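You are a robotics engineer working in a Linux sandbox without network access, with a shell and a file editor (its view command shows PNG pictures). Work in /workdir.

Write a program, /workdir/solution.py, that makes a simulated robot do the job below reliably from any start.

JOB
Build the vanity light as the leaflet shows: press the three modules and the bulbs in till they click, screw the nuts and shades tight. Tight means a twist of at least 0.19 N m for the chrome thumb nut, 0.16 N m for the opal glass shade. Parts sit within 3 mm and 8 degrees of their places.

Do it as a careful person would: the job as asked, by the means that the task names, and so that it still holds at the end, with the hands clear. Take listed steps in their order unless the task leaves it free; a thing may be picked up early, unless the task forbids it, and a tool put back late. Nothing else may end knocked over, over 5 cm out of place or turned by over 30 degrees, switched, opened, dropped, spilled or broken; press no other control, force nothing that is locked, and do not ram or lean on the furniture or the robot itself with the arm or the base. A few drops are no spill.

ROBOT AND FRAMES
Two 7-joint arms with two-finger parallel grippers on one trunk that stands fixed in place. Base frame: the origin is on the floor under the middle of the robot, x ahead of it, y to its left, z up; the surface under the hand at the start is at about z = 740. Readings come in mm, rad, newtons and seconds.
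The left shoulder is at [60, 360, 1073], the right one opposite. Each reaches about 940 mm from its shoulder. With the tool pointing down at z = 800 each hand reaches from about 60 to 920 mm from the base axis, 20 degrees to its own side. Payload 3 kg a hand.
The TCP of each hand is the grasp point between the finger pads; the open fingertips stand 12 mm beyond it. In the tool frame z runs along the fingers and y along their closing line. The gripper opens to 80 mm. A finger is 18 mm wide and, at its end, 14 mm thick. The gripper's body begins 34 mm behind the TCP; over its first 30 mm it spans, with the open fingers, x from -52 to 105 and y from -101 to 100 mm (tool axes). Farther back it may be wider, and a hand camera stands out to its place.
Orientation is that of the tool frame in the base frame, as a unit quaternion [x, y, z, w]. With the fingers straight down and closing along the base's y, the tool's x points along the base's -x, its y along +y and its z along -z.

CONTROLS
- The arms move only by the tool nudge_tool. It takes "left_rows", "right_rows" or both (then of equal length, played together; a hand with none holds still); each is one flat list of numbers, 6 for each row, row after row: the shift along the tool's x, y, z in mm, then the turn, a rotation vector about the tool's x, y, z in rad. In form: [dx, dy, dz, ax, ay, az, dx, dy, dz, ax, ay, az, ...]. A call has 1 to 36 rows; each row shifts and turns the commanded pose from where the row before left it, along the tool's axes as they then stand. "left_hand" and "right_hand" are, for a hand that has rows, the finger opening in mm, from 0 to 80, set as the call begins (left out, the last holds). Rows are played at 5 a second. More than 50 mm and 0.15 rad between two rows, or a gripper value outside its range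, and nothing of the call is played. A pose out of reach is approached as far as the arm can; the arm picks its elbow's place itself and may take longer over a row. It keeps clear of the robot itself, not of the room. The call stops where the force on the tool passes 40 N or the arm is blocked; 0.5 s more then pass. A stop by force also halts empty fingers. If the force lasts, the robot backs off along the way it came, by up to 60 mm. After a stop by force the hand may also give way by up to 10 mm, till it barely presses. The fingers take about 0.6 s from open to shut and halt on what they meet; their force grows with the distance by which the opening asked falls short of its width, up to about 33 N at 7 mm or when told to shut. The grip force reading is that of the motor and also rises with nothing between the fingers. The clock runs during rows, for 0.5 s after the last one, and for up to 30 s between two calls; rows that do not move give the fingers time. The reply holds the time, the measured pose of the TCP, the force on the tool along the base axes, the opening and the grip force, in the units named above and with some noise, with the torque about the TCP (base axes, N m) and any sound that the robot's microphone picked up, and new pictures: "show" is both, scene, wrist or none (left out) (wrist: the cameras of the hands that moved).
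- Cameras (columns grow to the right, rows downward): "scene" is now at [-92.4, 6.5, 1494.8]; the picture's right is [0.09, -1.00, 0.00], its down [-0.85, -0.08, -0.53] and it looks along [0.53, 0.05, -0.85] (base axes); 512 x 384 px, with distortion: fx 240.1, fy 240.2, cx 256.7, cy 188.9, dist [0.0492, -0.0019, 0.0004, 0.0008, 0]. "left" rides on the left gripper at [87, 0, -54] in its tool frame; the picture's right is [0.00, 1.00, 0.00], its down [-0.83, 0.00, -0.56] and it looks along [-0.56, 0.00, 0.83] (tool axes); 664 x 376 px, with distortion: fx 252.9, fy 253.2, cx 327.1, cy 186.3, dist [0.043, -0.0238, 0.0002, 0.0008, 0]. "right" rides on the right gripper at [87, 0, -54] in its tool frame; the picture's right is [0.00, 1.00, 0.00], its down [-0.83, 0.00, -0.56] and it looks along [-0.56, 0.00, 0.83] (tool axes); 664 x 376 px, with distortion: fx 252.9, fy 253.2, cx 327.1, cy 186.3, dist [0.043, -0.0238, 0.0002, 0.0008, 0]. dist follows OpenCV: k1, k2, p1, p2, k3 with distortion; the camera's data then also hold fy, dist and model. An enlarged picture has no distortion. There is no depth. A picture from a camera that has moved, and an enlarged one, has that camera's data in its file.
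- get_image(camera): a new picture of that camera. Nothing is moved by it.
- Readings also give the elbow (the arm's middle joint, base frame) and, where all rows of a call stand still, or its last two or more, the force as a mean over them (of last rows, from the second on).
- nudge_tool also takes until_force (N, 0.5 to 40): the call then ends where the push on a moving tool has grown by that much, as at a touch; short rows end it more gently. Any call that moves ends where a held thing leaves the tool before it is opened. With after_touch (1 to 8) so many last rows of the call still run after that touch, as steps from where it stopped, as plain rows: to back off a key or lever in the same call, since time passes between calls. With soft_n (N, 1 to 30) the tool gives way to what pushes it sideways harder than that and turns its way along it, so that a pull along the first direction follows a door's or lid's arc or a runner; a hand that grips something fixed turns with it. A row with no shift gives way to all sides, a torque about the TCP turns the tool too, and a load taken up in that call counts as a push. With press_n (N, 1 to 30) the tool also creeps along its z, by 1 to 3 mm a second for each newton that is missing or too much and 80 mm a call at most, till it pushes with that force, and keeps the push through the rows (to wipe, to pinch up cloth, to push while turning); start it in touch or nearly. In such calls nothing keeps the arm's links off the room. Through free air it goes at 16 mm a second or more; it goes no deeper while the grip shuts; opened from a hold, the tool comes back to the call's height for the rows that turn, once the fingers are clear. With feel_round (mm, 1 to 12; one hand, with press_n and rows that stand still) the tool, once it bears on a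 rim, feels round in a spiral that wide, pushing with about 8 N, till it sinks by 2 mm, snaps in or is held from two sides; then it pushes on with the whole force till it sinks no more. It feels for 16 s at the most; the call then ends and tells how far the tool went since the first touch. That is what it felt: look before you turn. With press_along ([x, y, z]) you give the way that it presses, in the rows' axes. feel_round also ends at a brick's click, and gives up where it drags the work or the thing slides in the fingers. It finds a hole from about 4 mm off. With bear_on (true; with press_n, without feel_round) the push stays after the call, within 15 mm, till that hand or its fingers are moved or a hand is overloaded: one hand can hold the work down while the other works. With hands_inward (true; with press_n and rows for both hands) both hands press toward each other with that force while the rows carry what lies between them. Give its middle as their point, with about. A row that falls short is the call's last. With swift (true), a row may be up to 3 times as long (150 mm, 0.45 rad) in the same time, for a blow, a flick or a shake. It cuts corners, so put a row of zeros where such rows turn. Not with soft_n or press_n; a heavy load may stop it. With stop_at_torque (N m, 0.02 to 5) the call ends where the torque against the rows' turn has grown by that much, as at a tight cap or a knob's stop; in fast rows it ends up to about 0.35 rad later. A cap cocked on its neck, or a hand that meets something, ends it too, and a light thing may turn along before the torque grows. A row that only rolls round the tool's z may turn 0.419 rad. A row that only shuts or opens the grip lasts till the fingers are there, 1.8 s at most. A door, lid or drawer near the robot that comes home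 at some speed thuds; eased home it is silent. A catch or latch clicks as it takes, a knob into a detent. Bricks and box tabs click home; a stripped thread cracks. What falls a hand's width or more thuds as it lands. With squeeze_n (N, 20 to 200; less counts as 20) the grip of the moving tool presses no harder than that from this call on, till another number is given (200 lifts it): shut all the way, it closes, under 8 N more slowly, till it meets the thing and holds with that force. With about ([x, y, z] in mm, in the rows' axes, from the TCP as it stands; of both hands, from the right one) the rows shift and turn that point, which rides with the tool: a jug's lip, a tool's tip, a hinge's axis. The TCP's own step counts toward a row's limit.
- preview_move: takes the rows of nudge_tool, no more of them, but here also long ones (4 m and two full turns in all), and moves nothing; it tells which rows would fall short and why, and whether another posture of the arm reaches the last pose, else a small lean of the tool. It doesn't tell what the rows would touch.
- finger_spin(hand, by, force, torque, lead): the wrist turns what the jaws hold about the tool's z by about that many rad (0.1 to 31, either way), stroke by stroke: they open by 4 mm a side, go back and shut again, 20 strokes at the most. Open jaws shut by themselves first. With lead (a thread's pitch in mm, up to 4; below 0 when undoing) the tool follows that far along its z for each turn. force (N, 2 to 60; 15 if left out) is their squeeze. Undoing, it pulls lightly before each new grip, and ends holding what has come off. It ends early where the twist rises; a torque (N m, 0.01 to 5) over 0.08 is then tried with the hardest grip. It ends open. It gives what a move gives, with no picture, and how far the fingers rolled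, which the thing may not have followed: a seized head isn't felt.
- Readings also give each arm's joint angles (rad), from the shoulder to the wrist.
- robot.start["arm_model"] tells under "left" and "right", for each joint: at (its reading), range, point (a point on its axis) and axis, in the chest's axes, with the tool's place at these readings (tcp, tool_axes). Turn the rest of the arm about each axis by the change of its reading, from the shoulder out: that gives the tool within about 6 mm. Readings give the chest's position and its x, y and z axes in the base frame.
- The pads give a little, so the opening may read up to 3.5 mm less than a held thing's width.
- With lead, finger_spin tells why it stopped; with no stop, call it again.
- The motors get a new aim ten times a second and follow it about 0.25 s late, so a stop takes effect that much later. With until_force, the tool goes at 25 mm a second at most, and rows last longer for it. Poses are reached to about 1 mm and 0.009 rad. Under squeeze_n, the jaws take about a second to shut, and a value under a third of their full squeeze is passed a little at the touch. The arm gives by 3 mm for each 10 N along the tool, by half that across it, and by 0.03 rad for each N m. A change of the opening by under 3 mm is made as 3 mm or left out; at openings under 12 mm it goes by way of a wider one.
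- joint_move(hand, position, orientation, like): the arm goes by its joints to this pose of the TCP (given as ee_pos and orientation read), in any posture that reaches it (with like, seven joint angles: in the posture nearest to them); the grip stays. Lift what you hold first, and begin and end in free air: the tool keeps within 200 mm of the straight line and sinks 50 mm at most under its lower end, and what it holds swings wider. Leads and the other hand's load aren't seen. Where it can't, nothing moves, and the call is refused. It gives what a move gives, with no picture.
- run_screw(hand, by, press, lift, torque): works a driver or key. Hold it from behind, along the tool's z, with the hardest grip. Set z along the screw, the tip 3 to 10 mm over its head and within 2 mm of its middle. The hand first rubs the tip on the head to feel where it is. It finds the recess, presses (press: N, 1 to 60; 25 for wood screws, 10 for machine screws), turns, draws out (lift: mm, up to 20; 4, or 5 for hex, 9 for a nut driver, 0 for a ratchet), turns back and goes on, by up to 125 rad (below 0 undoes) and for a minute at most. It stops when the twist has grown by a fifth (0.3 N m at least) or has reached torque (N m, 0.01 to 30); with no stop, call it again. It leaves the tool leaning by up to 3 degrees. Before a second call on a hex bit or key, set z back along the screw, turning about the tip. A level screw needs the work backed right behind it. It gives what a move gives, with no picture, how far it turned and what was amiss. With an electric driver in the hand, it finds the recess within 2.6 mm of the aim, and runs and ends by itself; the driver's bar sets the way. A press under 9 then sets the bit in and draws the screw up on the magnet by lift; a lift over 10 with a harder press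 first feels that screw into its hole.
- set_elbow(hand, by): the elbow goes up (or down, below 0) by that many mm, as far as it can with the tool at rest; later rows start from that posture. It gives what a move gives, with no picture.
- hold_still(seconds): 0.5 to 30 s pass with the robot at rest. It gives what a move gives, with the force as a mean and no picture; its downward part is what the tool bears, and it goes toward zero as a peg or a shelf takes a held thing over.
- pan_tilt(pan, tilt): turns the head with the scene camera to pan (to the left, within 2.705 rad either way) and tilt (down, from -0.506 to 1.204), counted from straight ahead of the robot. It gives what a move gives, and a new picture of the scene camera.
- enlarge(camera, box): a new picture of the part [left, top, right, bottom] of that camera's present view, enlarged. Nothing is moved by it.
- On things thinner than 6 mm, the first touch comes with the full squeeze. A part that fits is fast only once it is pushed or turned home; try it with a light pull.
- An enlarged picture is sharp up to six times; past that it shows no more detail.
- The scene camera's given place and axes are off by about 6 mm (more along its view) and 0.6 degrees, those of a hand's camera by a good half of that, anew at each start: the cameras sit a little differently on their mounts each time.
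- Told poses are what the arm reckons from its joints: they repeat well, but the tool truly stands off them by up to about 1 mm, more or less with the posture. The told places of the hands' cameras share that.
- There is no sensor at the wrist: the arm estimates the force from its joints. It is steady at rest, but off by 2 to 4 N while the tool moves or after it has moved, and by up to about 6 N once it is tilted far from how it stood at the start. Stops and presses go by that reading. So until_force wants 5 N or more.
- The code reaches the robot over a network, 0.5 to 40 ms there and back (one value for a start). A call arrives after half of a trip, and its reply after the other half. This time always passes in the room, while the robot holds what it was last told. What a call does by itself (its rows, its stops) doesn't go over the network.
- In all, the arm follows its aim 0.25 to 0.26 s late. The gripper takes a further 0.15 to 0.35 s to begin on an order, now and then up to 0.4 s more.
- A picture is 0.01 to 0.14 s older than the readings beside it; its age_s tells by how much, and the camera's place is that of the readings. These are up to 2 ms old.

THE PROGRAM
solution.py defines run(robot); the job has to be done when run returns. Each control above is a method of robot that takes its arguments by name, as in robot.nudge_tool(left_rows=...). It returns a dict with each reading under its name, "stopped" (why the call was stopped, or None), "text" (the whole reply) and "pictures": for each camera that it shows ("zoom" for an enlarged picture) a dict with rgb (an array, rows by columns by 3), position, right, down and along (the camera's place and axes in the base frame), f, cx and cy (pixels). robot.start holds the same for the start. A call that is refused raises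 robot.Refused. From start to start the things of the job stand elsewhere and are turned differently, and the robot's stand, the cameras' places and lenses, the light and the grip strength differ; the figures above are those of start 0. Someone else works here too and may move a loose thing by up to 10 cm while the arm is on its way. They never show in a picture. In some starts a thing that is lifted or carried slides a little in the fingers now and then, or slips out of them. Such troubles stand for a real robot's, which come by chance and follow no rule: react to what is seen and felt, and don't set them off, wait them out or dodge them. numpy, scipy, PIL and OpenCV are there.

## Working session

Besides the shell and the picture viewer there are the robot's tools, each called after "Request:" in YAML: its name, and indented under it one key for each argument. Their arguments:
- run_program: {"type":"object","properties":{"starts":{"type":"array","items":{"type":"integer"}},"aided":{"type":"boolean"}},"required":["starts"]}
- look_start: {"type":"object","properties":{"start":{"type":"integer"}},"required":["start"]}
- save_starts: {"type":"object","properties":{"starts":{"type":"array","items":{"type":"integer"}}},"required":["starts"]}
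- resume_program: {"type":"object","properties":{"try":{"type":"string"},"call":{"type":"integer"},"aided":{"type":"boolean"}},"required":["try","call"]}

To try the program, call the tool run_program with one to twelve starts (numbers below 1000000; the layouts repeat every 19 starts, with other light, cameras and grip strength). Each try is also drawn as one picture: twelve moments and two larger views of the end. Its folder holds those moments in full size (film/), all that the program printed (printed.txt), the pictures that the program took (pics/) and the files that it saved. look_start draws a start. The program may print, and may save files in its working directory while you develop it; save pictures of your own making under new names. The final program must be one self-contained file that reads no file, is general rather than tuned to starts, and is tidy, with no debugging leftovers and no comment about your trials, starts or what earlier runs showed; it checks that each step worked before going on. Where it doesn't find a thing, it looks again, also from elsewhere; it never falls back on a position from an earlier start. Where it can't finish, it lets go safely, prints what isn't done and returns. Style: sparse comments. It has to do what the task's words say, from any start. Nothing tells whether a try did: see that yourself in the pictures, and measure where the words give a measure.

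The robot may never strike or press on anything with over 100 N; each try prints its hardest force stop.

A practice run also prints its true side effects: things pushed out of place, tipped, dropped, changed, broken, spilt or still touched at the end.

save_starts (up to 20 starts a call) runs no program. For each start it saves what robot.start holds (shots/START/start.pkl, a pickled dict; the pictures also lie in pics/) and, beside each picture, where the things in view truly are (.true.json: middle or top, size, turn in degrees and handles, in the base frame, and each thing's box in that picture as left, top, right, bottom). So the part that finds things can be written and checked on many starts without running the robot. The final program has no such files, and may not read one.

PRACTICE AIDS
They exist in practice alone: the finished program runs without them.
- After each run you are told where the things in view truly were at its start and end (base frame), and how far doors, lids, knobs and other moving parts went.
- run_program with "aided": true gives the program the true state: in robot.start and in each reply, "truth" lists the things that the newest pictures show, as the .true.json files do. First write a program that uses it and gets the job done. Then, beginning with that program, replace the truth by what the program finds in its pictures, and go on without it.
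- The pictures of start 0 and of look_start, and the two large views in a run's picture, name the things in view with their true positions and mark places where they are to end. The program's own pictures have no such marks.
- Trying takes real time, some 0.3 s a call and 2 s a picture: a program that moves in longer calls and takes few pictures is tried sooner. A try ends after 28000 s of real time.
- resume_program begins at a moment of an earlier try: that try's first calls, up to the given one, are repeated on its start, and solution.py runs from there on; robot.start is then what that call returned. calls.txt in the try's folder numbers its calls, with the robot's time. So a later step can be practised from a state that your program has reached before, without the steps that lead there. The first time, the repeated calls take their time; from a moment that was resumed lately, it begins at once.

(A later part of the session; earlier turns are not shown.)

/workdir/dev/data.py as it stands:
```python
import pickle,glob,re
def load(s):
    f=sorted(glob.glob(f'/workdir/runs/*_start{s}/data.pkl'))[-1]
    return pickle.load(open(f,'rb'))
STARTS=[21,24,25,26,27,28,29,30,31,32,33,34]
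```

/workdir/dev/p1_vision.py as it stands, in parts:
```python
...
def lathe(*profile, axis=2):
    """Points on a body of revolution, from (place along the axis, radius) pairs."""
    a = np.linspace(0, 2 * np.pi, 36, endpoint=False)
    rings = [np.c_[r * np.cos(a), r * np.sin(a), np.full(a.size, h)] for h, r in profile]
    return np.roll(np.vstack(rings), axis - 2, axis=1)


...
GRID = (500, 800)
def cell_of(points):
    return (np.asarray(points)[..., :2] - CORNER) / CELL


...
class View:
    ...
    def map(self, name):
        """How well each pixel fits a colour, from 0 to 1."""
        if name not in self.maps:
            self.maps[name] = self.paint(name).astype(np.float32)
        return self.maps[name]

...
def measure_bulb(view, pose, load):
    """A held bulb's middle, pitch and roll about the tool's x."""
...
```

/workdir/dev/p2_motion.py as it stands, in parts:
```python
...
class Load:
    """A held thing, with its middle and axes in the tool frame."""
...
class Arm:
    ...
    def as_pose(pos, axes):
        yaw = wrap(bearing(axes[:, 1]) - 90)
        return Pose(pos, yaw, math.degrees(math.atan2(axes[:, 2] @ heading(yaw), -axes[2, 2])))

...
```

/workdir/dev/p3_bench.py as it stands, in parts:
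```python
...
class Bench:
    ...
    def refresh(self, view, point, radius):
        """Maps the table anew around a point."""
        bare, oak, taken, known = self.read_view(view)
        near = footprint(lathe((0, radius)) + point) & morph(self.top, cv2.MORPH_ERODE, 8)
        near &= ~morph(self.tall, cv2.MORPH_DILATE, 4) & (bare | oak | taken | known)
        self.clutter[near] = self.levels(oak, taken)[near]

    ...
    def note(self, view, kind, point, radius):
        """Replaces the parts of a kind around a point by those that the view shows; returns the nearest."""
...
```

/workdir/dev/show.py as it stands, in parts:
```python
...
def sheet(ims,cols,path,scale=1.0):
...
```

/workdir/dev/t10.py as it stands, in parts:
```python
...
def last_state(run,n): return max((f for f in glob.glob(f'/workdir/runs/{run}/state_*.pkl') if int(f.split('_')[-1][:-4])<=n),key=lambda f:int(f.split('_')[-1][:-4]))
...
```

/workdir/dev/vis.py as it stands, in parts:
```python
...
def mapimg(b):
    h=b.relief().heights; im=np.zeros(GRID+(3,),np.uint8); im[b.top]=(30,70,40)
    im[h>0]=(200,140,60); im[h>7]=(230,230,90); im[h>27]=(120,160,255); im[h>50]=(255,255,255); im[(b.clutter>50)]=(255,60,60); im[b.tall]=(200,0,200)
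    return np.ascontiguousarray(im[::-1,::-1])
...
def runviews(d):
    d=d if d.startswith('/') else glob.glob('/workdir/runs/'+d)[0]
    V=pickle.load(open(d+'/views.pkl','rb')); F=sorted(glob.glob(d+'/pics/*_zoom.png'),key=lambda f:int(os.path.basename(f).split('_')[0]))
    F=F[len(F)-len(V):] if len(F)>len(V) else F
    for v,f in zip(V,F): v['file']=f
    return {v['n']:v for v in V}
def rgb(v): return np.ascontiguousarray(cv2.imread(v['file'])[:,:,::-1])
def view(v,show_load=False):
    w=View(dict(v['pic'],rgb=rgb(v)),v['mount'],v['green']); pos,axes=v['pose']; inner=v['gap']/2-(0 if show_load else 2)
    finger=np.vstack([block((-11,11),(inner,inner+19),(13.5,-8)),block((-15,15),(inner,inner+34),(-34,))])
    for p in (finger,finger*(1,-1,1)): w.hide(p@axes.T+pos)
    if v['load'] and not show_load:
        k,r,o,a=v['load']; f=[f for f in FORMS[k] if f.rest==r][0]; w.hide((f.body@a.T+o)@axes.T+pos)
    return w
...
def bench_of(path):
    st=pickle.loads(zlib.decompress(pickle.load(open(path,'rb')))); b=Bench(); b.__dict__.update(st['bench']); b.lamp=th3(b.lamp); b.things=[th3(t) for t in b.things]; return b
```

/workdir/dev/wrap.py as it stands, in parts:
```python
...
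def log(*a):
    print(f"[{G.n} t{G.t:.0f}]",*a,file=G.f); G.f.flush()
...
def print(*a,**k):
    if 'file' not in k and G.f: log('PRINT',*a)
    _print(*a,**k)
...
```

```bash
cd /workdir/dev && grep -h measure_bulb ../runs/02[46]_start*/log.txt | awk '{printf "%s/%s ", $(NF-2), $NF}'; echo; ./L 026_start7 fit_ring | sed -n '1,/fit_bulb/p' | grep -v "^\S* \S* lamp" | cut -c1-140; grep -B1 -m1 "out of reach;" ../runs/026_start7/log.txt | cut -c1-330;  ./L 026_start7 'fit_bulb(150' | head -5; ./L 026_start15 fit_cover | head -4
```

```text
3.94/0.86 5.28/0.88 4.39/0.9 4.73/0.89 3.86/0.84 0.81/0.2 3.94/0.88 4.73/0.59 4.7/0.8 3.16/0.56 4.86/0.83 3.44/0.83 4.1/0.78 4.08/0.87 4.35/0.91 4.25/0.86 4.7/0.89 4.76/0.93 3.47/0.9 4.67/0.93 4.46/0.92 4.4/0.94 4.52/0.63 4.46/0.73 0.48/1.0 4.58/0.89 4.45/0.94 4.13/0.89 4.71/0.94 4.78/0.88 3.56/0.75 5.51/0.76 4.1/0.88 -2.88/0.81 4.3/0.76 0.13/0.21 5.25/0.94 4.82/0.89 4.74/0.9 
[367 t939] ===== fit_ring(-150.0,) cpu 47
[376 t953] sight left ring flat [547.8 100.2 753. ] yaw 1.8 sc 0.94 err [-1.2 -0.8  0. ] 0.0
[376 t953] plan left [547.8 100.2 762.8] y32 t0 open 60.0 room 6 ease 58 -> None
[384 t965] picked ring gap 39.8 1.6 offset [ 0.2  0.  10.5]
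[388 t969]   inhand ring err [ 1.1 -0.6  0.3] tilt 0 yaw 59.6 
[394 t979]   inhand ring err [1.8 0.1 0.3] tilt 1 yaw 58.5 
[394 t979] touch left ring off [ 0.3 -0.4 -0.3] dyaw -0.1 yaw 0
[400 t988] probe -0.1
[400 t988] ===== fit_ring(0.0,) cpu 48
[404 t994] sight left ring flat [549.8  25.4 753. ] yaw 1.7 sc 0.95 err [-1.2 -0.6  0. ] 0.0
[404 t994] plan left [549.8  25.4 759. ] y47 t0 open 60.0 room 2 ease 71 -> None
[412 t1007] picked ring gap 39.8 1.7 offset [-0.2  0.   6.5]
[415 t1012] PRINT the ring slipped out of the fingers; trying again
[425 t1022] sight left ring flat [544.7  50.9 753. ] yaw -1.7 sc 0.97 err [-1.3 -1.1  0. ] 0.0
[425 t1022] plan left [544.7  50.9 759. ] y58 t0 open 60.0 room 2 ease 65 -> None
[433 t1035] picked ring gap 39.4 0.5 offset [-0.3  0.   6.1]
[437 t1040]   inhand ring err [-0.2  0.2  0.8] tilt 2 yaw -14.7 
[440 t1043] PRINT the ring slipped out of the fingers; trying again
[451 t1054] sight left ring flat [523.8 -45.5 753. ] yaw -4.7 sc 0.88 err [-1.2 -0.5  0. ] 0.0
[451 t1054] plan left [523.8 -45.5 759. ] y40 t0 open 53.0 room 2 ease 79 -> None
[459 t1066] picked ring gap 41.0 5.5 offset [-0.2 -0.   7.6]
[461 t1068] PRINT the ring slipped out of the fingers; trying again
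[467 t1077] sight right ring flat [524.5 -46.1 753. ] yaw -1.5 sc 0.84
[467 t1077] plan right [524.5 -46.1 759. ] y44 t0 open 53.0 room 2 ease 60 -> None
[475 t1088] picked ring gap 38.6 1.8 offset [ 0.1 -0.   5.7]
[485 t1103] touch right ring off [ 0.4 -0.2  2.7] dyaw 0.1 yaw 0
[491 t1112] probe 0.2
[491 t1112] ===== fit_ring(150.0,) cpu 53
[515 t1142] survey sha[490 359]0.93; sha[408 466]0.81; sha[281 301]0.78; bul[ 465 -279]1.25; bul[ 362 -270]0.88; bul[ 242 -297]0.70
[538 t1181] sight left NONE
[541 t1185] sight left ring flat [440.2 504.6 744. ] yaw 0.9 sc 0.72
[541 t1185] plan left [440.2 504.6 757.8] y61 t-15 open 60.0 room 2 ease 71 -> [490.  550.  757.8] y61 t-15
[549 t1197] picked ring gap 37.8 1.2 offset [-4.   0.  13.8]
[559 t1214] sight left ring flat [489.5 549.1 744. ] yaw 2.5 sc 1.00 err [-1.5 -0.9  0. ] 0.0
[559 t1214] plan left [489.5 549.1 754. ] y258 t0 open 60.0 room 16 ease 29 -> None
[567 t1225] picked ring gap 39.8 1.6 offset [-0.2  0.  10.1]
[571 t1232]   inhand ring err [-0.5 -0.6  0.3] tilt 180 yaw 57.9 
[574 t1234]   inhand ring err [-0.3  0.5  0.2] tilt 180 yaw 58.3 
[574 t1234] PRINT the sockets are not where they were; trying again
[600 t1270] survey sha[408 467]0.95; sha[489 360]0.92; sha[280 299]0.73; bul[ 465 -278]1.11; bul[ 241 -297]1.05; bul[ 363 -269]0.80; rin[488
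[606 t1294] sight left ring flat [487.2 548.3 744. ] yaw -0.9 sc 1.00 err [-0.8 -0.7  0. ] 0.0
[606 t1294] plan left [487.2 548.3 754. ] y254 t0 open 60.0 room 24 ease 28 -> None
[614 t1306] PRINT the ring slipped out of the fingers; trying again
[618 t1311] sight left ring flat [486.4 548.6 744. ] yaw 2.1 sc 1.00 err [-0.6 -0.4  0. ] 0.0
[618 t1311] plan left [486.4 548.6 754. ] y257 t0 open 60.0 room 16 ease 28 -> None
[626 t1322] picked ring gap 39.8 0.8 offset [-0.4 -0.  10. ]
[631 t1330]   inhand ring err [ 0.  -0.4 -0.2] tilt 180 yaw 13.0 
[637 t1339]   inhand ring err [0.  0.3 0.2] tilt 178 yaw 13.5 
[637 t1339] touch left ring off [-0.6 -0.1 10.8] dyaw -0.07 yaw 0
[643 t1349] probe 0.1
[643 t1349] ===== fit_bulb(-150.0,) cpu 88
[789 t1558]   . l nudge_ [236.8, -290.8, 817.4] F [1.6, 1.8, -0.4] g 33.5 0.0 q [ 0.7  0.9  0.7  1.7 -0.7  0.9  0.6] {'left_hand': 32.6}  {'left hand out of reach, approached as far as the arm can': "row 8 (row 8: the arm would meet the robot's body; short by 24.0 mm and 0.0 rad)"}
[789 t1558] PRINT the left arm did not get through: out of reach; trying again
[761 t1520] ===== fit_bulb(150.0,) cpu 91
[778 t1543] sight left bulb side [ 241.  -298.5  748.3] yaw 115.4 sc 0.90 err [-1.  -0.5  0.3] -0.6
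[778 t1543] plan left [ 237.6 -291.2  754.1] y295 t0 open 32.6 room 24 ease 100 -> None
[789 t1558] PRINT the left arm did not get through: out of reach; trying again
[801 t1572] sight left bulb side [ 241.  -298.2  748.3] yaw 115.4 sc 0.90 err [-1.  -0.2  0.3] -0.6
[203 t331] ===== fit_cover cpu 43
[207 t336] sight right cover flat [450.5  -2.5 755. ] yaw 90.8 sc 0.62 err [ 0.5 -0.5  0. ] -0.2
[207 t336] PRINT there is no room to grip the cover; trying again
[210 t340] sight right cover flat [450.4  -2.4 755. ] yaw 90.8 sc 0.61 err [ 0.4 -0.4  0. ] -0.2
```

```bash
cd /workdir/dev && python3 - <<'E'
import glob,re
for d in sorted(glob.glob('../runs/02[1-6]_start*')):
    out=[];last=None;n=0;tp=0
    for l in open(d+'/log.txt'):
        m=re.match(r'\[(\d+) t(\d+)\]',l)
        if not m: continue
        t=int(m[2])
        if '] picked' in l: n+=1; tp=t; last=None
        e=re.search(r'inhand (\w+) err \[(.*?)\] tilt (\d+)',l)
        if e:
            v=[float(x) for x in e[2].split()]
            if v[2]<-2.3 and last!=n: out.append(f"{e[1]}{v[2]}@{t-tp}s"); last=n
        if 'slipped' in l and 'PRINT' in l: out.append('OUT:'+l.split()[4]+f"@{t-tp if t-tp<60 else 0}s")
        if 'shifted' in l: out.append('shifted')
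    print(d[8:],n,out)
E
python3 - <<'E'
import sys; sys.path.insert(0,'/workdir/dev')
from vis import *
V=runviews('026_start17'); a=[n for n in V if 60<n<110]; print([(n,V[n]['tag'][-1]) for n in a])
V8=runviews('026_start15')
ims=[rgb(V[68])]+[rgb(V[n]) for n in a if V[n]['tag'][-1]=='sight'][:2]+[rgb(V8[207])]
from t10 import last_state
b=bench_of(last_state('026_start15',207)); v=view(V8[207]); p=V8[207]['point']; t=b.note(v,'cover',p,120); b.refresh(v,p,130); i,j=(np.array(GRID)-cell_of(p)).astype(int)
ims+=[cv2.resize(mapimg(b)[i-94:i+94,j-166:j+166],None,fx=2,fy=2,interpolation=0)]
V7=runviews('026_start7'); ims+=[rgb(V7[404])]
sheet(ims,2,'/tmp/a.png',1)
E
```

```text
021_start0 14 []
021_start1 21 []
021_start2 9 []
021_start3 10 ['dimmer-3.1@5s']
[(68, 'measure_lamp'), (72, 'sight'), (76, 'sight'), (80, 'sight'), (84, 'sight'), (87, 'sight'), (91, 'sight'), (94, 'sight'), (97, 'sight'), (100, 'overview'), (103, 'overview'), (108, 'overview')]Traceback (most recent call last):
  File "<stdin>", line 4, in <module>
FileNotFoundError: [Errno 2] No such file or directory: '../runs/022_start2/log.txt'
```

View /tmp/a.png

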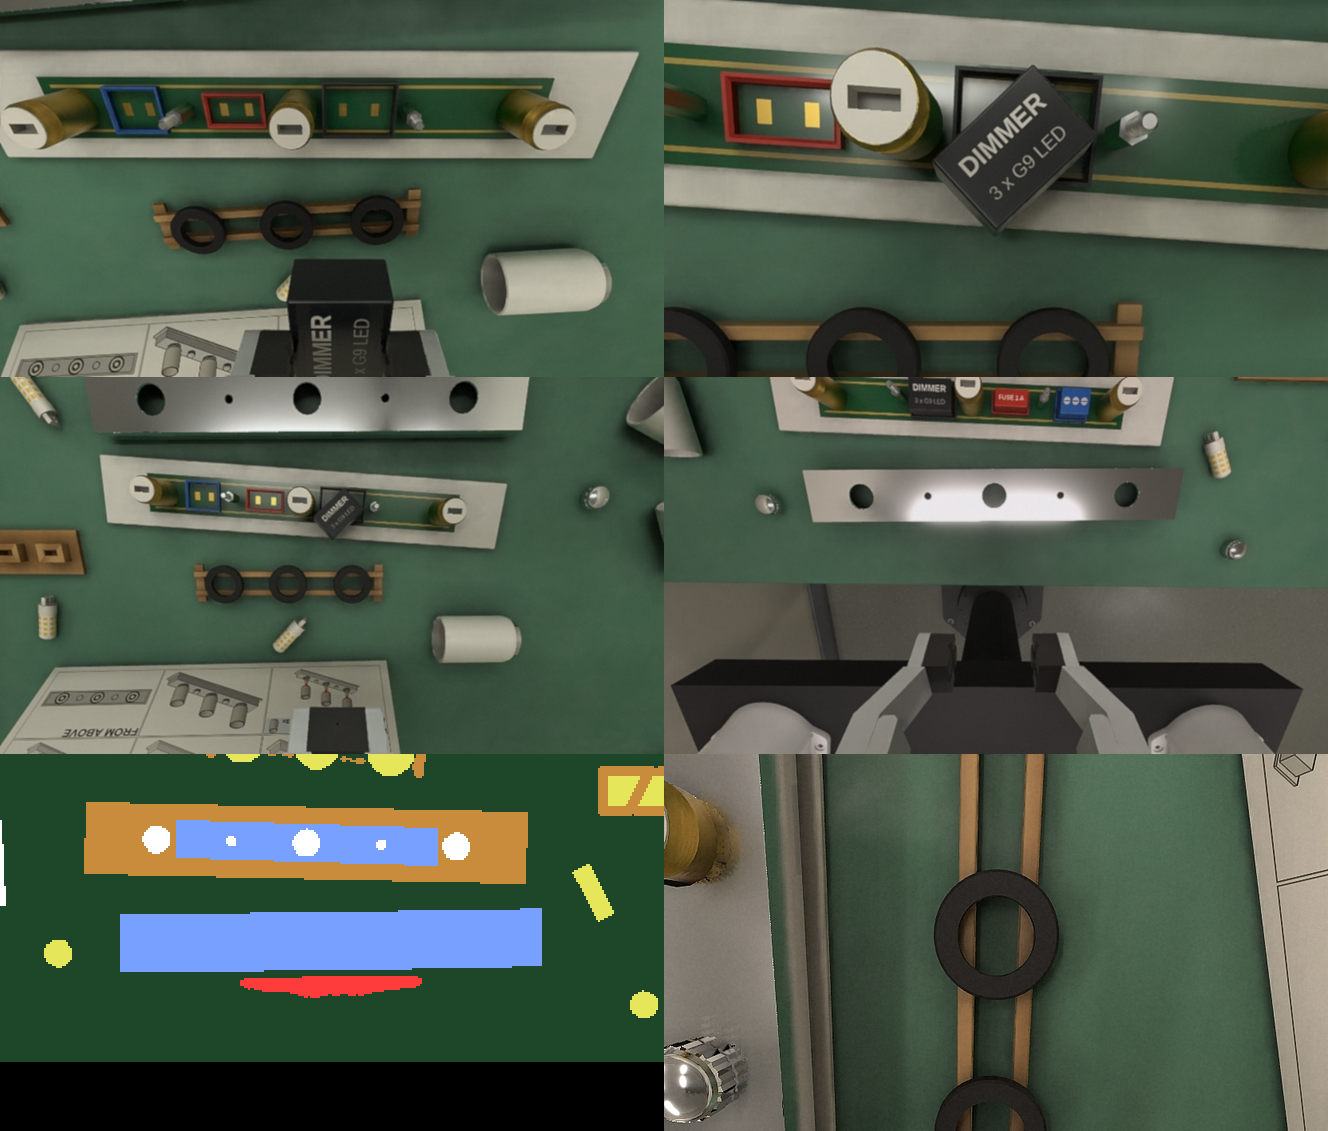

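```bash
cd /workdir/dev && cat > ev.py <<'E'
import glob,re,sys
for d in sorted(sum((glob.glob(f'../runs/{p}_start*/log.txt') for p in sys.argv[1:]),[])):
    out=[];last=None;n=0;tp=0
    for l in open(d):
        m=re.match(r'\[(\d+) t(\d+)\]',l)
        if not m: continue
        t=int(m[2])
        if '] picked' in l: n+=1; tp=t; last=None
        e=re.search(r'inhand (\w+) err \[(.*?)\] tilt (\d+)',l)
        if e:
            v=[float(x) for x in e[2].split()]
            if v[2]<-2.3 and last!=n: out.append(f"{e[1]}{v[2]}@{t-tp}s"); last=n
        if 'slipped' in l and 'PRINT' in l: out.append('OUT:'+l.split()[4]+f"@{t-tp if t-tp<60 else 0}s")
        if 'shifted' in l: out.append('shifted')
        if 'been moved' in l: out.append('mv')
    print(d[8:-8],n,out)
E
python3 ev.py '02[1-6]'; ./L 026_start9 fit_bulb | grep -B6 -A12 shifted | cut -c1-150
```

```text
021_start0 14 ['mv']
021_start1 21 []
021_start2 9 []
021_start3 10 ['dimmer-3.1@5s', 'mv']
024_start0 13 ['OUT:ring@4s', 'mv']
024_start2 15 ['dimmer-3.8@14s', 'mv']
024_start3 23 ['mv', 'bulb-12.8@5s']
024_start4 6 []
024_start5 14 []
024_start6 13 []
025_start4 5 ['dimmer-4.5@6s']
025_start7 4 ['fuse-5.2@5s']
026_start10 22 ['mv']
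026_start11 21 ['mv']
026_start12 22 ['mv', 'ring-2.6@5s']
026_start13 24 ['mv']
026_start14 19 ['mv']
026_start15 5 []
026_start16 21 ['mv']
026_start17 1 ['dimmer-4.4@6s', 'OUT:dimmer@8s']
026_start18 24 ['mv', 'bulb-3.0@39s', 'OUT:shade@1s']
026_start7 18 ['mv', 'OUT:ring@5s', 'OUT:ring@8s', 'OUT:ring@2s', 'OUT:ring@0s']
026_start8 10 ['ring-5.3@4s', 'OUT:ring@7s']
026_start9 23 ['ring-2.4@12s', 'bulb-15.1@6s', 'shifted']
[447 t1071] ===== fit_bulb(-150.0,) cpu 50
[451 t1077] sight left bulb side [ 473.2 -211.9  748.3] yaw 27.3 sc 0.78 err [0.2 1.1 0.3] 0.3
[451 t1077] plan left [ 480.3 -208.2  754.1] y207 t0 open 32.6 room 10 ease 79 -> None
[459 t1088] picked bulb gap 15.2 32.0 offset [-8.   0.   5.3]
[463 t1094]   inhand bulb err [ -2.   -0.3 -15.1] tilt 156 yaw 2.7 SLID
[463 t1094] measure_bulb [-7.   0.   5.5] 0.13 48.97 0.21
[463 t1094] PRINT the bulb has shifted in the fingers; trying again
[475 t1113] sight right bulb side [ 517.6 -273.6  748.3] yaw 128.6 sc 0.74 err [0.6 0.4 0.3] -0.4
[475 t1113] plan right [ 512.6 -267.3  754.1] y309 t0 open 32.6 room 24 ease 27 -> None
[483 t1124] picked bulb gap 15.6 31.7 offset [-7.9 -0.   6.1]
[487 t1130]   inhand bulb err [ 0.1 -0.1 -0.4] tilt 126 yaw -2.2 
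[487 t1130] measure_bulb [-7.3  0.   5.7] 5.25 -4.13 0.94
[506 t1164]   inhand bulb err [-1.2 -0.6  0.7] tilt 3 yaw 4.8 
[506 t1164] lamp [598.8 117.9] 90.01 true ([600.0, 117.0, 768.0], -90.0)
[513 t1174]   inhand bulb err [-0.1 -0.4  1.3] tilt 2 yaw 4.9 
[513 t1174] touch left bulb off [-0.3 -0.9  3.7] dyaw -360.15 yaw 266
[522 t1183] press True [598.6 -33.1 833.6] ['snap']
[524 t1186] ===== fit_bulb(0.0,) cpu 53
[531 t1197] sight right bulb side [ 521.4 -170.2  748.3] yaw 90.4 sc 0.75 err [ 0.4 -0.2  0.3] -82.6
```

```bash
cd /workdir/dev && python3 - <<'E'
from vis import *
V=runviews('026_start15'); v=view(V[207]); im=rgb(V[207]); print(im.min(2).max(), (im.min(2)>235).sum(),(im.min(2)>225).sum())
for r in range(140,175,4): print(r,im[r,330],np.round([v.red[r,330],v.blue[r,330],v.light[r,330],v.map('table')[r,330],cv2.GaussianBlur(v.glaring,(0,0),16)[r,330]],2))
# pitch bias vs base radius
import itertools
S=[]
for run in ('026_start10','026_start11','026_start12','026_start13','026_start14','026_start16'):
    V=runviews(run)
    for n,q in V.items():
        if q['tag'][-1:]==['hand_over']:
            k,r,o,a=q['load']; S.append((view(q,True),Arm.as_pose(*q['pose']),Load(None,o,a)))
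for rad in (8.45,8.35,8.55):
    BULB=(BULB[0],lathe((6.6,rad),(18.3,rad),axis=0),BULB[2])
    R=[measure_bulb(*s) for s in S]
    print(rad,np.array([r[1] for r in R]).round(1),np.mean([r[0]-s[2].offset for r,s in zip(R,S)],0),np.mean([r[3] for r in R]))
E
```

```text
234 0 3788
140 [233 230 232] [0.31 0.23 0.9  0.   0.  ]
144 [150 149 146] [0.3  0.2  0.52 0.   0.  ]
148 [104 109 100] [0.25 0.14 0.17 0.   0.  ]
152 [83 89 81] [ 0.23  0.13 -0.02  0.    0.  ]
156 [73 81 72] [ 0.19  0.11 -0.13  0.12  0.  ]
160 [66 75 65] [ 0.17  0.08 -0.19  0.34  0.  ]
164 [63 74 64] [ 0.14  0.07 -0.21  0.52  0.  ]
168 [62 73 62] [ 0.13  0.06 -0.21  0.6   0.  ]
172 [59 72 61] [ 0.1   0.05 -0.22  0.76  0.  ]
8.45 [4.1 4.1 4.4 4.2 4.7 4.8 3.5 4.7 4.5 4.4 4.5 4.5 0.5 4.6 4.4 4.1 4.7 4.8] [ 0.33  0.   -0.16] 0.880524938901932
8.35 [4.1 4.1 4.4 4.2 4.7 4.8 3.5 4.7 4.5 4.4 4.5 4.5 0.5 4.6 4.4 4.1 4.7 4.8] [ 0.33  0.   -0.16] 0.880524938901932
8.55 [4.1 4.1 4.4 4.2 4.7 4.8 3.5 4.7 4.5 4.4 4.5 4.5 0.5 4.6 4.4 4.1 4.7 4.8] [ 0.33  0.   -0.16] 0.880524938901932
```

```bash
cd /workdir/dev && wc -l p*.py wrap.py && cat p0_head.py p1_vision.py
```

```text
   53 p0_head.py
  450 p1_vision.py
  294 p2_motion.py
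  168 p3_bench.py
  354 p4_cell.py
  197 p5_job.py
  122 wrap.py
 1638 total
"""Builds the vanity light: modules, cover, thumb nuts, seal rings, bulbs, shades.

Lengths are in mm and angles in degrees, in the robot's base frame.
"""
import math
from dataclasses import dataclass, replace
from functools import cached_property, partial
from itertools import islice, product

import cv2
import numpy as np
from scipy.optimize import least_squares
from scipy.spatial.transform import Rotation

TABLE = 740.0
UP = np.array([0.0, 0.0, 1.0])


class Trouble(Exception):
    """A step did not go as it should."""


def turn(vector):
    return Rotation.from_rotvec(np.radians(vector)).as_matrix()


def twist(matrix):
    return np.degrees(Rotation.from_matrix(matrix).as_rotvec())


def heading(yaw):
    return np.array([math.cos(math.radians(yaw)), math.sin(math.radians(yaw)), 0.0])


def bearing(vector):
    return math.degrees(math.atan2(vector[1], vector[0]))


def wrap(angle, period=360.0):
    return (angle + period / 2) % period - period / 2


def span(a, b):
    return math.hypot(a[0] - b[0], a[1] - b[1])


def at_height(point, z):
    return np.array([point[0], point[1], z], float)


def ramp(value, low, high):
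    return np.clip((value - low) / (high - low), 0, 1)

# ---------------------------------------------------------------- shapes

def block(xs, ys, zs):
    return np.array([(x, y, z) for x in xs for y in ys for z in zs], float)


def solid(xs, ys, zs, pitch=14.0):
    return block(*(np.linspace(a, b, math.ceil(abs(b - a) / pitch) + 1) for a, b in (xs, ys, zs)))


def box(length, width, height):
    return block((-length / 2, length / 2), (-width / 2, width / 2), (-height / 2, height / 2))


def lathe(*profile, axis=2):
    """Points on a body of revolution, from (place along the axis, radius) pairs."""
    a = np.linspace(0, 2 * np.pi, 36, endpoint=False)
    rings = [np.c_[r * np.cos(a), r * np.sin(a), np.full(a.size, h)] for h, r in profile]
    return np.roll(np.vstack(rings), axis - 2, axis=1)


@dataclass(frozen=True, eq=False)
class Form:
    """One way in which a part rests on the table, with its x along its length."""
    kind: str
    rest: str
    size: tuple
    colour: str
    pieces: tuple
    period: float = 180.0
    lift: float = 0.0

    @cached_property
    def body(self):
        if self.period:
            return solid(*((-s / 2, s / 2) for s in self.size))
        return lathe(*((z, self.size[0] / 2) for z in (-self.size[2] / 2, self.size[2] / 2)))


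MODULES = {"dimmer": (44, 30, 20), "fuse": (34, 16, 20), "terminal": (30, 24, 18)}
MODULE_PLACES = {"dimmer": 42.0, "fuse": -42.0, "terminal": -108.0}
STUDS = (-75.0, 75.0)
SOCKETS = (-150.0, 0.0, 150.0)
SOCKET_TOP = TABLE + 57
STUD_TOP = TABLE + 51
COVER_TOP = TABLE + 36

BULB = (lathe((-27.2, 2.5), (-24.3, 6.9), (-22, 7.85), (7, 7.85), axis=0),
        lathe((6.6, 8.45), (18.3, 8.45), axis=0),
        block((18, 27.2), (-2.3, 2.3), (-6.6, 6.6)))
GLASS = ((-42.5, 27), (31, 27), (37.5, 24.3))
COLLAR = ((37, 19.5), (42.5, 19.5))
RING = lathe((-4, 22), (4, 22))


def lid(length, width, height):
    return box(length, width, height)[1::2]


def module_forms(kind, colour, shape):
    length, width, height = MODULES[kind]
    sizes = {"flat": (length, width, height), "side": (length, height, width),
             "end": (width, height, length)}
    return [Form(kind, rest, size, colour, (shape(*size),)) for rest, size in sizes.items()]


FORMS = {
    "base": [Form("base", "flat", (440, 70, 6), "white", (box(440, 70, 6),))],
    "lamp": [Form("lamp", "flat", (440, 70, 6), "grey",
                  (np.vstack([lid(440, 70, 6), block((-210, 210), (-28, 28), (33,))]),))],
    "cover": [Form("cover", "flat", (420, 56, 30), "grey", (lid(420, 56, 30),))],
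    "shade": [Form("shade", "side", (85, 54, 54), "pale", (lathe(*GLASS, axis=0), lathe(*COLLAR, axis=0)), 360),
              Form("shade", "flat", (54, 54, 85), "pale",
                   (lathe(*[(-h, r) for h, r in GLASS]),), 0)],
    "bulb": [Form("bulb", "side", (54, 16.6, 16.6), "bulb", BULB, 360)],
    "ring": [Form("ring", "flat", (44, 44, 8), "black", (RING,), 0, lift) for lift in (9, 0)],
    "terminal": module_forms("terminal", "blue", box),
    "fuse": module_forms("fuse", "red", box),
    "dimmer": module_forms("dimmer", "grey", lid),
    "nut": [Form("nut", "flat", (26, 26, 16), "grey", (lathe((5, 11), (7, 8)),), 0)],
}
COUNTS = {"shade": 3, "bulb": 3, "ring": 3, "nut": 2}


@dataclass(eq=False)
class Thing:
    form: Form
    pos: np.ndarray
    yaw: float
    score: float = 0.0
    face_up: bool = True
    failures: int = 0

    @property
    def kind(self):
        return self.form.kind

    @property
    def top(self):
        return self.pos[2] + self.form.size[2] / 2

    def body(self, margin=0.0):
        grown = 1 + 2 * margin / np.array(self.form.size)
        return self.form.body * grown @ turn([0, 0, self.yaw]).T + self.pos

    def point(self, along, z):
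        return at_height(self.pos + along * heading(self.yaw), z)

    def covers(self, point, margin=0.0):
        local = np.abs((np.asarray(point) - self.pos) @ turn([0, 0, self.yaw]))
        return bool(np.all(local[:2] < np.array(self.form.size[:2]) / 2 + margin))


# ---------------------------------------------------------------- pictures

CELL = 2.0
CORNER = np.array([100.0, -800.0])
GRID = (500, 800)


def cell_of(points):
    return (np.asarray(points)[..., :2] - CORNER) / CELL


def cell_place(i, j, z):
    return np.array([CORNER[0] + i * CELL, CORNER[1] + j * CELL, z])


def sample(image, pixels):
    uv = np.asarray(pixels, np.float32).reshape(-1, pixels.shape[-2], 2)
    return cv2.remap(image, uv, None, cv2.INTER_LINEAR).reshape(pixels.shape[:-1])


def hull(pixels):
    return cv2.convexHull(np.asarray(pixels, np.float32))


class View:
    """A picture with its camera, and its colours taken relative to the green table."""

    def __init__(self, picture, mount, green=None):
        u, _, vt = np.linalg.svd(np.c_[picture["right"], picture["down"], picture["along"]])
        self.told = np.array(picture["position"], float), u @ vt
        self.f = float(picture["f"])
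        self.centre = np.array([picture["cx"], picture["cy"]], float)
        self.remount(mount)
        rgb = cv2.GaussianBlur(picture["rgb"].astype(np.float32), (0, 0), 0.7)
        r, g, b = np.moveaxis(np.log(rgb + 4), 2, 0)
        tones = np.dstack([r - g, b - g, g])
        if green is None:
            table = (tones[..., 0] < -0.15) & (tones[..., 1] < -0.05) & (tones[..., 1] > -0.5)
        else:
            table = np.abs(tones[..., :2] - green[:2]).max(2) < 0.09
        self.green = np.median(tones[table], 0) if table.mean() > 0.05 or green is None else green
        self.red, self.blue, self.light = np.moveaxis(tones - self.green, 2, 0)
        self.glaring = np.float32(rgb.min(2) > 235)
        self.valid = np.zeros(g.shape, np.float32)
        self.valid[2:-2, 2:-2] = 1
        self.maps = {}

    def remount(self, mount):
        position, axes = self.told
        self.eye = position + axes @ mount[:3]
        self.axes = axes @ turn(mount[3:])

    def pixel(self, points):
        d = (points - self.eye) @ self.axes
        return d[..., :2] / np.maximum(d[..., 2:], 1) * self.f + self.centre

    def ground(self, pixels, z):
        xy = (np.asarray(pixels, float) - self.centre) / self.f
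        rays = xy @ self.axes[:, :2].T + self.axes[:, 2]
        return self.eye + rays * (z - self.eye[2]) / np.minimum(rays[..., 2:], -0.05)

    def scale(self, point):
        return self.f / max((point - self.eye) @ self.axes[:, 2], 1)

    def fill(self, image, points, value):
        polygon = hull(np.clip(self.pixel(points), -5000, 5000))
        cv2.fillConvexPoly(image, polygon.round().astype(np.int32), value)

    def hide(self, points):
        self.fill(self.valid, points, 0)

    def map(self, name):
        """How well each pixel fits a colour, from 0 to 1."""
        if name not in self.maps:
            self.maps[name] = self.paint(name).astype(np.float32)
        return self.maps[name]

    def paint(self, name):
        r, b, light = self.red, self.blue, self.light
        if name == "table":
            return ramp(np.hypot(r, b), 0.24, 0.08)
        if name == "grey":
            return ramp(r, 0.08, 0.27) * ramp(r, 0.62, 0.48) * ramp(b, -0.15, -0.03) * ramp(b, 0.45, 0.32)
        if name == "white":
            return self.map("grey") * ramp(light, -0.3, 0.0)
        if name == "bright":
            return self.map("grey") * ramp(light, -0.4, 0.8)
        if name == "pale":
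            return ramp(r, 0.05, 0.2) * ramp(r, 0.62, 0.48) * ramp(b, -0.2, -0.08) * ramp(b, 0.45, 0.32)
        if name == "yellow":
            return ramp(b, 0.15, -0.35) * ramp(r, 0.2, 0.3)
        if name == "bulb":
            return (ramp(r, 0.07, 0.25) * ramp(r, 0.8, 0.68) * ramp(b, 0.45, 0.32) * ramp(light, -0.6, -0.3)
                    * (1 - self.map("oak")))
        if name == "black":
            return np.maximum(self.map("grey") * ramp(light, -0.05, -0.35), ramp(light, -0.85, -1.2))
        if name == "oak":
            return ramp(r, 0.42, 0.54) * ramp(r, 1.0, 0.85) * ramp(b, -0.03, -0.13) * ramp(light, 0.55, 0.3)
        if name == "red":
            glare = ramp(r, 0.46, 0.6) * ramp(b, -0.06, 0.02) * ramp(light, -0.3, 0.0)
            return np.maximum(ramp(r, 0.3, 0.75) * ramp(b + 0.2 * r, 0.0, 0.12) * ramp(light, 0.1, -0.2), glare)
        return np.maximum(ramp(b - r, 0.12, 0.4), ramp(b - 0.3 * r, 0.06, 0.18) * ramp(light, -0.2, 0.1))

    def flat(self, image, z):
        """The image as it falls on the plane at height z, on the map's grid."""
        h, w = image.shape
        pixels = np.float32([(0, 0), (w, 0), (w, h / 2), (0, h / 2)])
        places = self.ground(pixels, z)
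        warp = cv2.getPerspectiveTransform(pixels, np.float32(cell_of(places)[:, ::-1]))
        blur = 0.35 * CELL * self.scale(places.mean(0))
        return cv2.warpPerspective(cv2.GaussianBlur(image, (0, 0), blur), warp, GRID[::-1])


def outline(view, pieces, rotation, origin, spacing):
    """Points on the silhouette of a union of convex pieces, with their normals in the picture."""
    pixels = [view.pixel(piece @ rotation.T + origin).astype(np.float32) for piece in pieces]
    orders = [cv2.convexHull(p, returnPoints=False).ravel() for p in pixels]
    points, normals = [], []
    for k, (piece, uv, order) in enumerate(zip(pieces, pixels, orders)):
        a, b = piece[order], piece[np.roll(order, -1)]
        edges = uv[np.roll(order, -1)] - uv[order]
        lengths = np.linalg.norm(edges, axis=1) + 1e-6
        ends = np.cumsum(lengths)
        steps = np.arange(spacing / 2, ends[-1], max(spacing, ends[-1] / 400))
        e = np.searchsorted(ends, steps)
        share = ((ends[e] - steps) / lengths[e])[:, None]
        on = a[e] * share + b[e] * (1 - share)
        normal = np.c_[edges[e, 1], -edges[e, 0]] / lengths[e, None]
        free = np.ones(len(on), bool)
        for m, other in enumerate(pixels):
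            if m != k:
                probes = view.pixel(on @ rotation.T + origin) + normal
                polygon = other[orders[m]]
                free &= [cv2.pointPolygonTest(polygon, (float(u), float(v)), False) < 0 for u, v in probes]
        points.append(on[free])
        normals.append(normal[free])
    return np.vstack(points), np.vstack(normals)


def fit(view, shapes, place, guess, bands, slack=10.0):
    """Moves silhouettes onto the edges of their colours.

    shapes are (colour, pieces) pairs; place(parameters) gives their rotation and origin.
    Returns the parameters and, for each shape, the shares of its edge that fit and that show.
    """
    x = np.array(guess, float)
    prior = np.diag(0.3 / np.broadcast_to(slack, x.shape))
    for band in bands:
        rotation, origin = place(x)
        rows, misses, shares = [], [], []
        for colour, pieces in shapes:
            scale = view.scale(pieces[0].mean(0) @ rotation.T + origin)
            reach = max(band * scale, 3.0)
            points, normals = outline(view, pieces, rotation, origin, max(2.0, scale))
            uv = view.pixel(points @ rotation.T + origin)
            probes = uv[:, None] + normals[:, None] * np.linspace(-reach, reach, 16)[:, None]
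            seen = sample(view.valid, probes).min(1) > 0.5
            profile = sample(view.map(colour), probes)
            inside, outside = profile[:, :8].max(1), profile[:, 8:].min(1)
            contrast = np.clip(inside - outside, 0, 1) * seen
            profile[:, :8] = np.maximum.accumulate(profile[:, 7::-1], 1)[:, ::-1]
            profile[:, 8:] = np.minimum.accumulate(profile[:, 8:], 1)
            level = (profile - outside[:, None]) / np.maximum(inside - outside, 0.05)[:, None]
            miss = (2 * np.clip(level, 0, 1).mean(1) - 1) * reach * 16 / 15 / scale
            weight = contrast ** 2 / np.sqrt(1 + (3 * miss * scale / reach) ** 2)
            slopes = []
            for step in np.eye(x.size) * 0.1:
                moved, shifted = place(x + step)
                slopes.append(((view.pixel(points @ moved.T + shifted) - uv) * normals).sum(1) / 0.1 / scale)
            rows.append(np.array(slopes).T * weight[:, None])
            misses.append(miss * weight)
            good = contrast * ramp(np.abs(miss) * scale / reach, 0.8, 0.3)
            shares.append((good.sum() / max(seen.sum(), 1), seen.mean()))
        x += np.linalg.lstsq(np.vstack(rows + [prior]),
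                             np.concatenate(misses + [prior @ (guess - x)]), rcond=None)[0]
    return x, np.array(shares)


def share_inside(view, colour, pieces, rotation, origin, but=()):
    mask = np.zeros(view.valid.shape, np.uint8)
    for group, value in ((pieces, 1), (but, 0)):
        for piece in group:
            view.fill(mask, piece @ rotation.T + origin, value)
    inside = (mask > 0) & (view.valid > 0)
    return float(view.map(colour)[inside].mean()) if inside.any() else 0.0


def resting(z):
    return lambda x: (turn([0, 0, x[2]]), np.array([x[0], x[1], z]))


def settle(view, form, pos, yaw, bands=(8, 6, 5, 3, 3, 2, 1.5, 1.2)):
    """Fits a form that rests near pos and judges how well the picture bears it out."""
    z = TABLE + form.lift + form.size[2] / 2
    x, shares = fit(view, [(form.colour, form.pieces)], resting(z), [pos[0], pos[1], yaw], bands, (10, 10, 30))
    rotation, origin = resting(z)(x)
    points, normals = outline(view, form.pieces, rotation, origin, 2.0)
    around = view.pixel(points @ rotation.T + origin) + normals * 5 * view.scale(origin)
    on_table = sample(view.map("table"), around).sum() / max(sample(view.valid, around).sum(), 1)

    def inside(colour, *pieces):
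        return share_inside(view, colour, pieces, rotation, origin)

    if form.kind == "base":
        filled = inside("white", block((-215, -180), (-30, 30), (3,)), block((180, 215), (-30, 30), (3,)))
        filled *= ramp(inside("white", block((-170, 170), (-15, 15), (3,))), 0.6, 0.4)
    elif form.kind == "ring":
        filled = ramp(inside("black", *form.pieces), 0.4, 0.6) * ramp(inside("black", lathe((0, 8))), 0.85, 0.6)
        filled *= (inside("oak", lathe((-4, 36))) > 0.03) == (form.lift > 0)
    elif form.kind == "bulb":
        filled = inside("bulb", *form.pieces) / max(on_table, 0.6)
        filled *= ramp(inside("yellow", BULB[0] * (0.8, 0.7, 0.7)) - inside("yellow", BULB[1] * (1, 0.7, 0.7)), 0, 0.15)
    elif form.kind == "shade" and form.rest == "side":
        glass = form.pieces[0] * (0.96, 0.9, 0.9)
        blotches = share_inside(view, "table", [glass], rotation, origin, [form.pieces[1] * (1, 1.15, 1.15)])
        filled = inside("pale", glass) * (0.5 + 0.5 * ramp(blotches, 0.03, 0.005))
    elif form.kind == "dimmer":
        filled = inside("grey", *form.pieces) * ramp(inside("black", *form.pieces), 0.25, 0.55)
    elif form.kind == "nut":
        filled = inside("grey", *form.pieces) * ramp(inside("black", *form.pieces), 0.8, 0.5)
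    else:
        filled = ramp(inside(form.colour, *form.pieces), 0.25, 0.65)
    whole = ramp(shares[0, 1], *((0.3, 0.8) if form.size[0] > 200 else (0.55, 0.95)))
    return Thing(form, origin, wrap(x[2]), float(shares[0, 0] * filled * whole * ramp(on_table, 0.15, 0.4)))


def stencil(form, yaw):
    """The cells that a form fills, and those around it."""
    length, width = np.array(form.size[:2]) * (0.85 if form.kind in ("nut", "bulb") else 1)
    n = int(math.hypot(length, width) / 2 / CELL) + 7
    i, j = np.mgrid[-n:n + 1, -n:n + 1] * CELL
    c, s, _ = heading(yaw)
    u, v = np.abs(i * c + j * s), np.abs(j * c - i * s)
    out = np.maximum(u - length / 2, v - width / 2) if form.period else np.hypot(u, v) - length / 2
    inner, outer = out < -1, (out > 3) & (out < 11)
    if form.kind in ("base", "ring"):
        hole = (u < 172) & (v < 22) if form.kind == "base" else np.hypot(u, v) < 12
        inner, outer = inner & ~hole, outer | hole
    return [np.float32(m / m.sum()) for m in (inner, outer)]


def detect(view, kind):
    """Things of one kind that the view shows, best first."""
    forms = FORMS[kind]
    first = forms[0]
    z = TABLE + first.lift + first.size[2] * (1 if kind in ("cover", "base", "lamp", "nut", "dimmer") else 0.5)
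    valid = view.flat(view.valid, z)
    colour = view.flat(view.map(first.colour) * view.valid, z)
    if colour.sum() < 20:
        return []
    j0, i0, w, h = cv2.boundingRect(np.uint8(valid > 0.5))
    valid, colour = valid[i0:i0 + h, j0:j0 + w], colour[i0:i0 + h, j0:j0 + w]
    yaws = np.arange(0, 180, 3 if first.size[0] > 200 else 20) if first.period else [0]
    scores = []
    for yaw in yaws:
        (inner, seen), (outer, around) = [
            [cv2.filter2D(image, -1, k, borderType=cv2.BORDER_CONSTANT) for image in (colour, valid)]
            for k in stencil(first, yaw)]
        scores.append(inner / np.maximum(seen, 0.8) - outer / np.maximum(around, 0.3))
    best, which = np.max(scores, 0), np.argmax(scores, 0)
    found = []
    for _ in range(2 * COUNTS.get(kind, 1) + 2):
        i, j = np.unravel_index(best.argmax(), best.shape)
        if best[i, j] < 0.25:
            break
        cv2.circle(best, (int(j), int(i)), int(max(first.size[0] * 0.6, 22) / CELL), 0, -1)
        pos, yaw = cell_place(i0 + i, j0 + j, z), yaws[which[i, j]]
        tries = [settle(view, form, pos, yaw + extra) for form in forms
                 for extra in ((0,) if not form.period or form.size[0] > 200 else
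                               (0, 180) if form.period == 360 else (0, 45, 90, 135))]
        thing = max(tries, key=lambda t: t.score)
        if thing.score > 0.35 and all(span(thing.pos, t.pos) > 12 for t in found):
            found.append(thing)
    return sorted(found, key=lambda t: -t.score)


def find_disc(view, guess, reach=9.0):
    """The white top of the socket near guess, or None."""
    disc = lathe((0, 11.5))
    steps = np.arange(-reach, reach + 0.1, 1.5)
    centres = guess + block(steps, steps, (0,))
    inner, outer = (view.pixel(centres[:, None] + disc * k) for k in (0.85, 1.12))
    white = view.map("bright") * view.valid
    start = centres[np.argmax((sample(white, inner) - sample(white, outer) * 1.0).mean(1))]
    x, shares = fit(view, [("bright", (disc,))], lambda x: (np.eye(3), at_height(x, guess[2])),
                    start[:2], (2, 1.5, 1, 0.8))
    return at_height(x, guess[2]) if shares[0, 0] > 0.25 and shares[0, 1] > 0.7 else None


def calibrate(views, base):
    """The camera's true seat on the hand and the base's place, from the socket tops in several views."""
    x = np.r_[np.zeros(6), base.pos[:2], base.yaw, 0]

    def socket(x, along):
        return at_height(x[6:8], SOCKET_TOP + x[9]) + along * heading(x[8])

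    def misses(x, sights):
        out = [x[:3] / 30, x[3:6] / 3, [x[9] / 3]]
        for view in views:
            view.remount(x[:6])
        for view, along, pixel in sights:
            out.append((view.ground(pixel, SOCKET_TOP + x[9]) - socket(x, along))[:2])
        return np.concatenate(out)

    for reach in (15, 4.5, 3):
        discs = [(view, along, find_disc(view, socket(x, along), reach)) for view in views for along in SOCKETS]
        sights = [(view, along, view.pixel(disc)) for view, along, disc in discs if disc is not None]
        x = least_squares(misses, x, args=(sights,), loss="soft_l1", f_scale=0.3).x
    errors = np.linalg.norm(misses(x, sights)[7:].reshape(-1, 2), axis=1)
    if (errors < 0.8).sum() < 8:
        raise Trouble("the sockets were not seen well enough to calibrate the camera")
    return x[:6], replace(base, pos=at_height(x[6:8], base.pos[2]), yaw=x[8])


def red_frame(views, base):
    """How much red the views show where the fuse's frame would be."""
    frame = [block((-20, 20), (-11, 11), (0,))]
    return sum(share_inside(view, "red", frame, turn([0, 0, base.yaw]), base.point(MODULE_PLACES["fuse"], TABLE + 12))
               for view in views)


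def print_on(view, centre, across, up):
    """How much print stands out on a face."""
    u, v = np.meshgrid(np.linspace(-0.8, 0.8, 60), np.linspace(-0.6, 0.6, 24))
    light = sample(view.light, view.pixel(centre + u[..., None] * across + v[..., None] * up))
    return np.percentile(light, 95) - np.percentile(light, 35)


def measure_bulb(view, pose, load):
    """A held bulb's middle, pitch and roll about the tool's x."""
    def place(x):
        return pose.axes @ turn([0, x[2], 0]) @ turn([x[3], 0, 0]), pose.world(np.array([x[0], x[4], x[1]]))

    fits = [fit(view, [("bulb", BULB)], place, [load.offset[0], load.offset[2], 0, roll, 0],
                (3, 2, 1.5, 1, 0.7, 0.5), (3, 2, 4, 40, 1)) for roll in range(-75, 100, 30)]
    x, shares = max(fits, key=lambda f: f[1][0, 0])
    return np.array([x[0], 0, x[1]]), x[2], wrap(x[3], 180), shares[0, 0]
```

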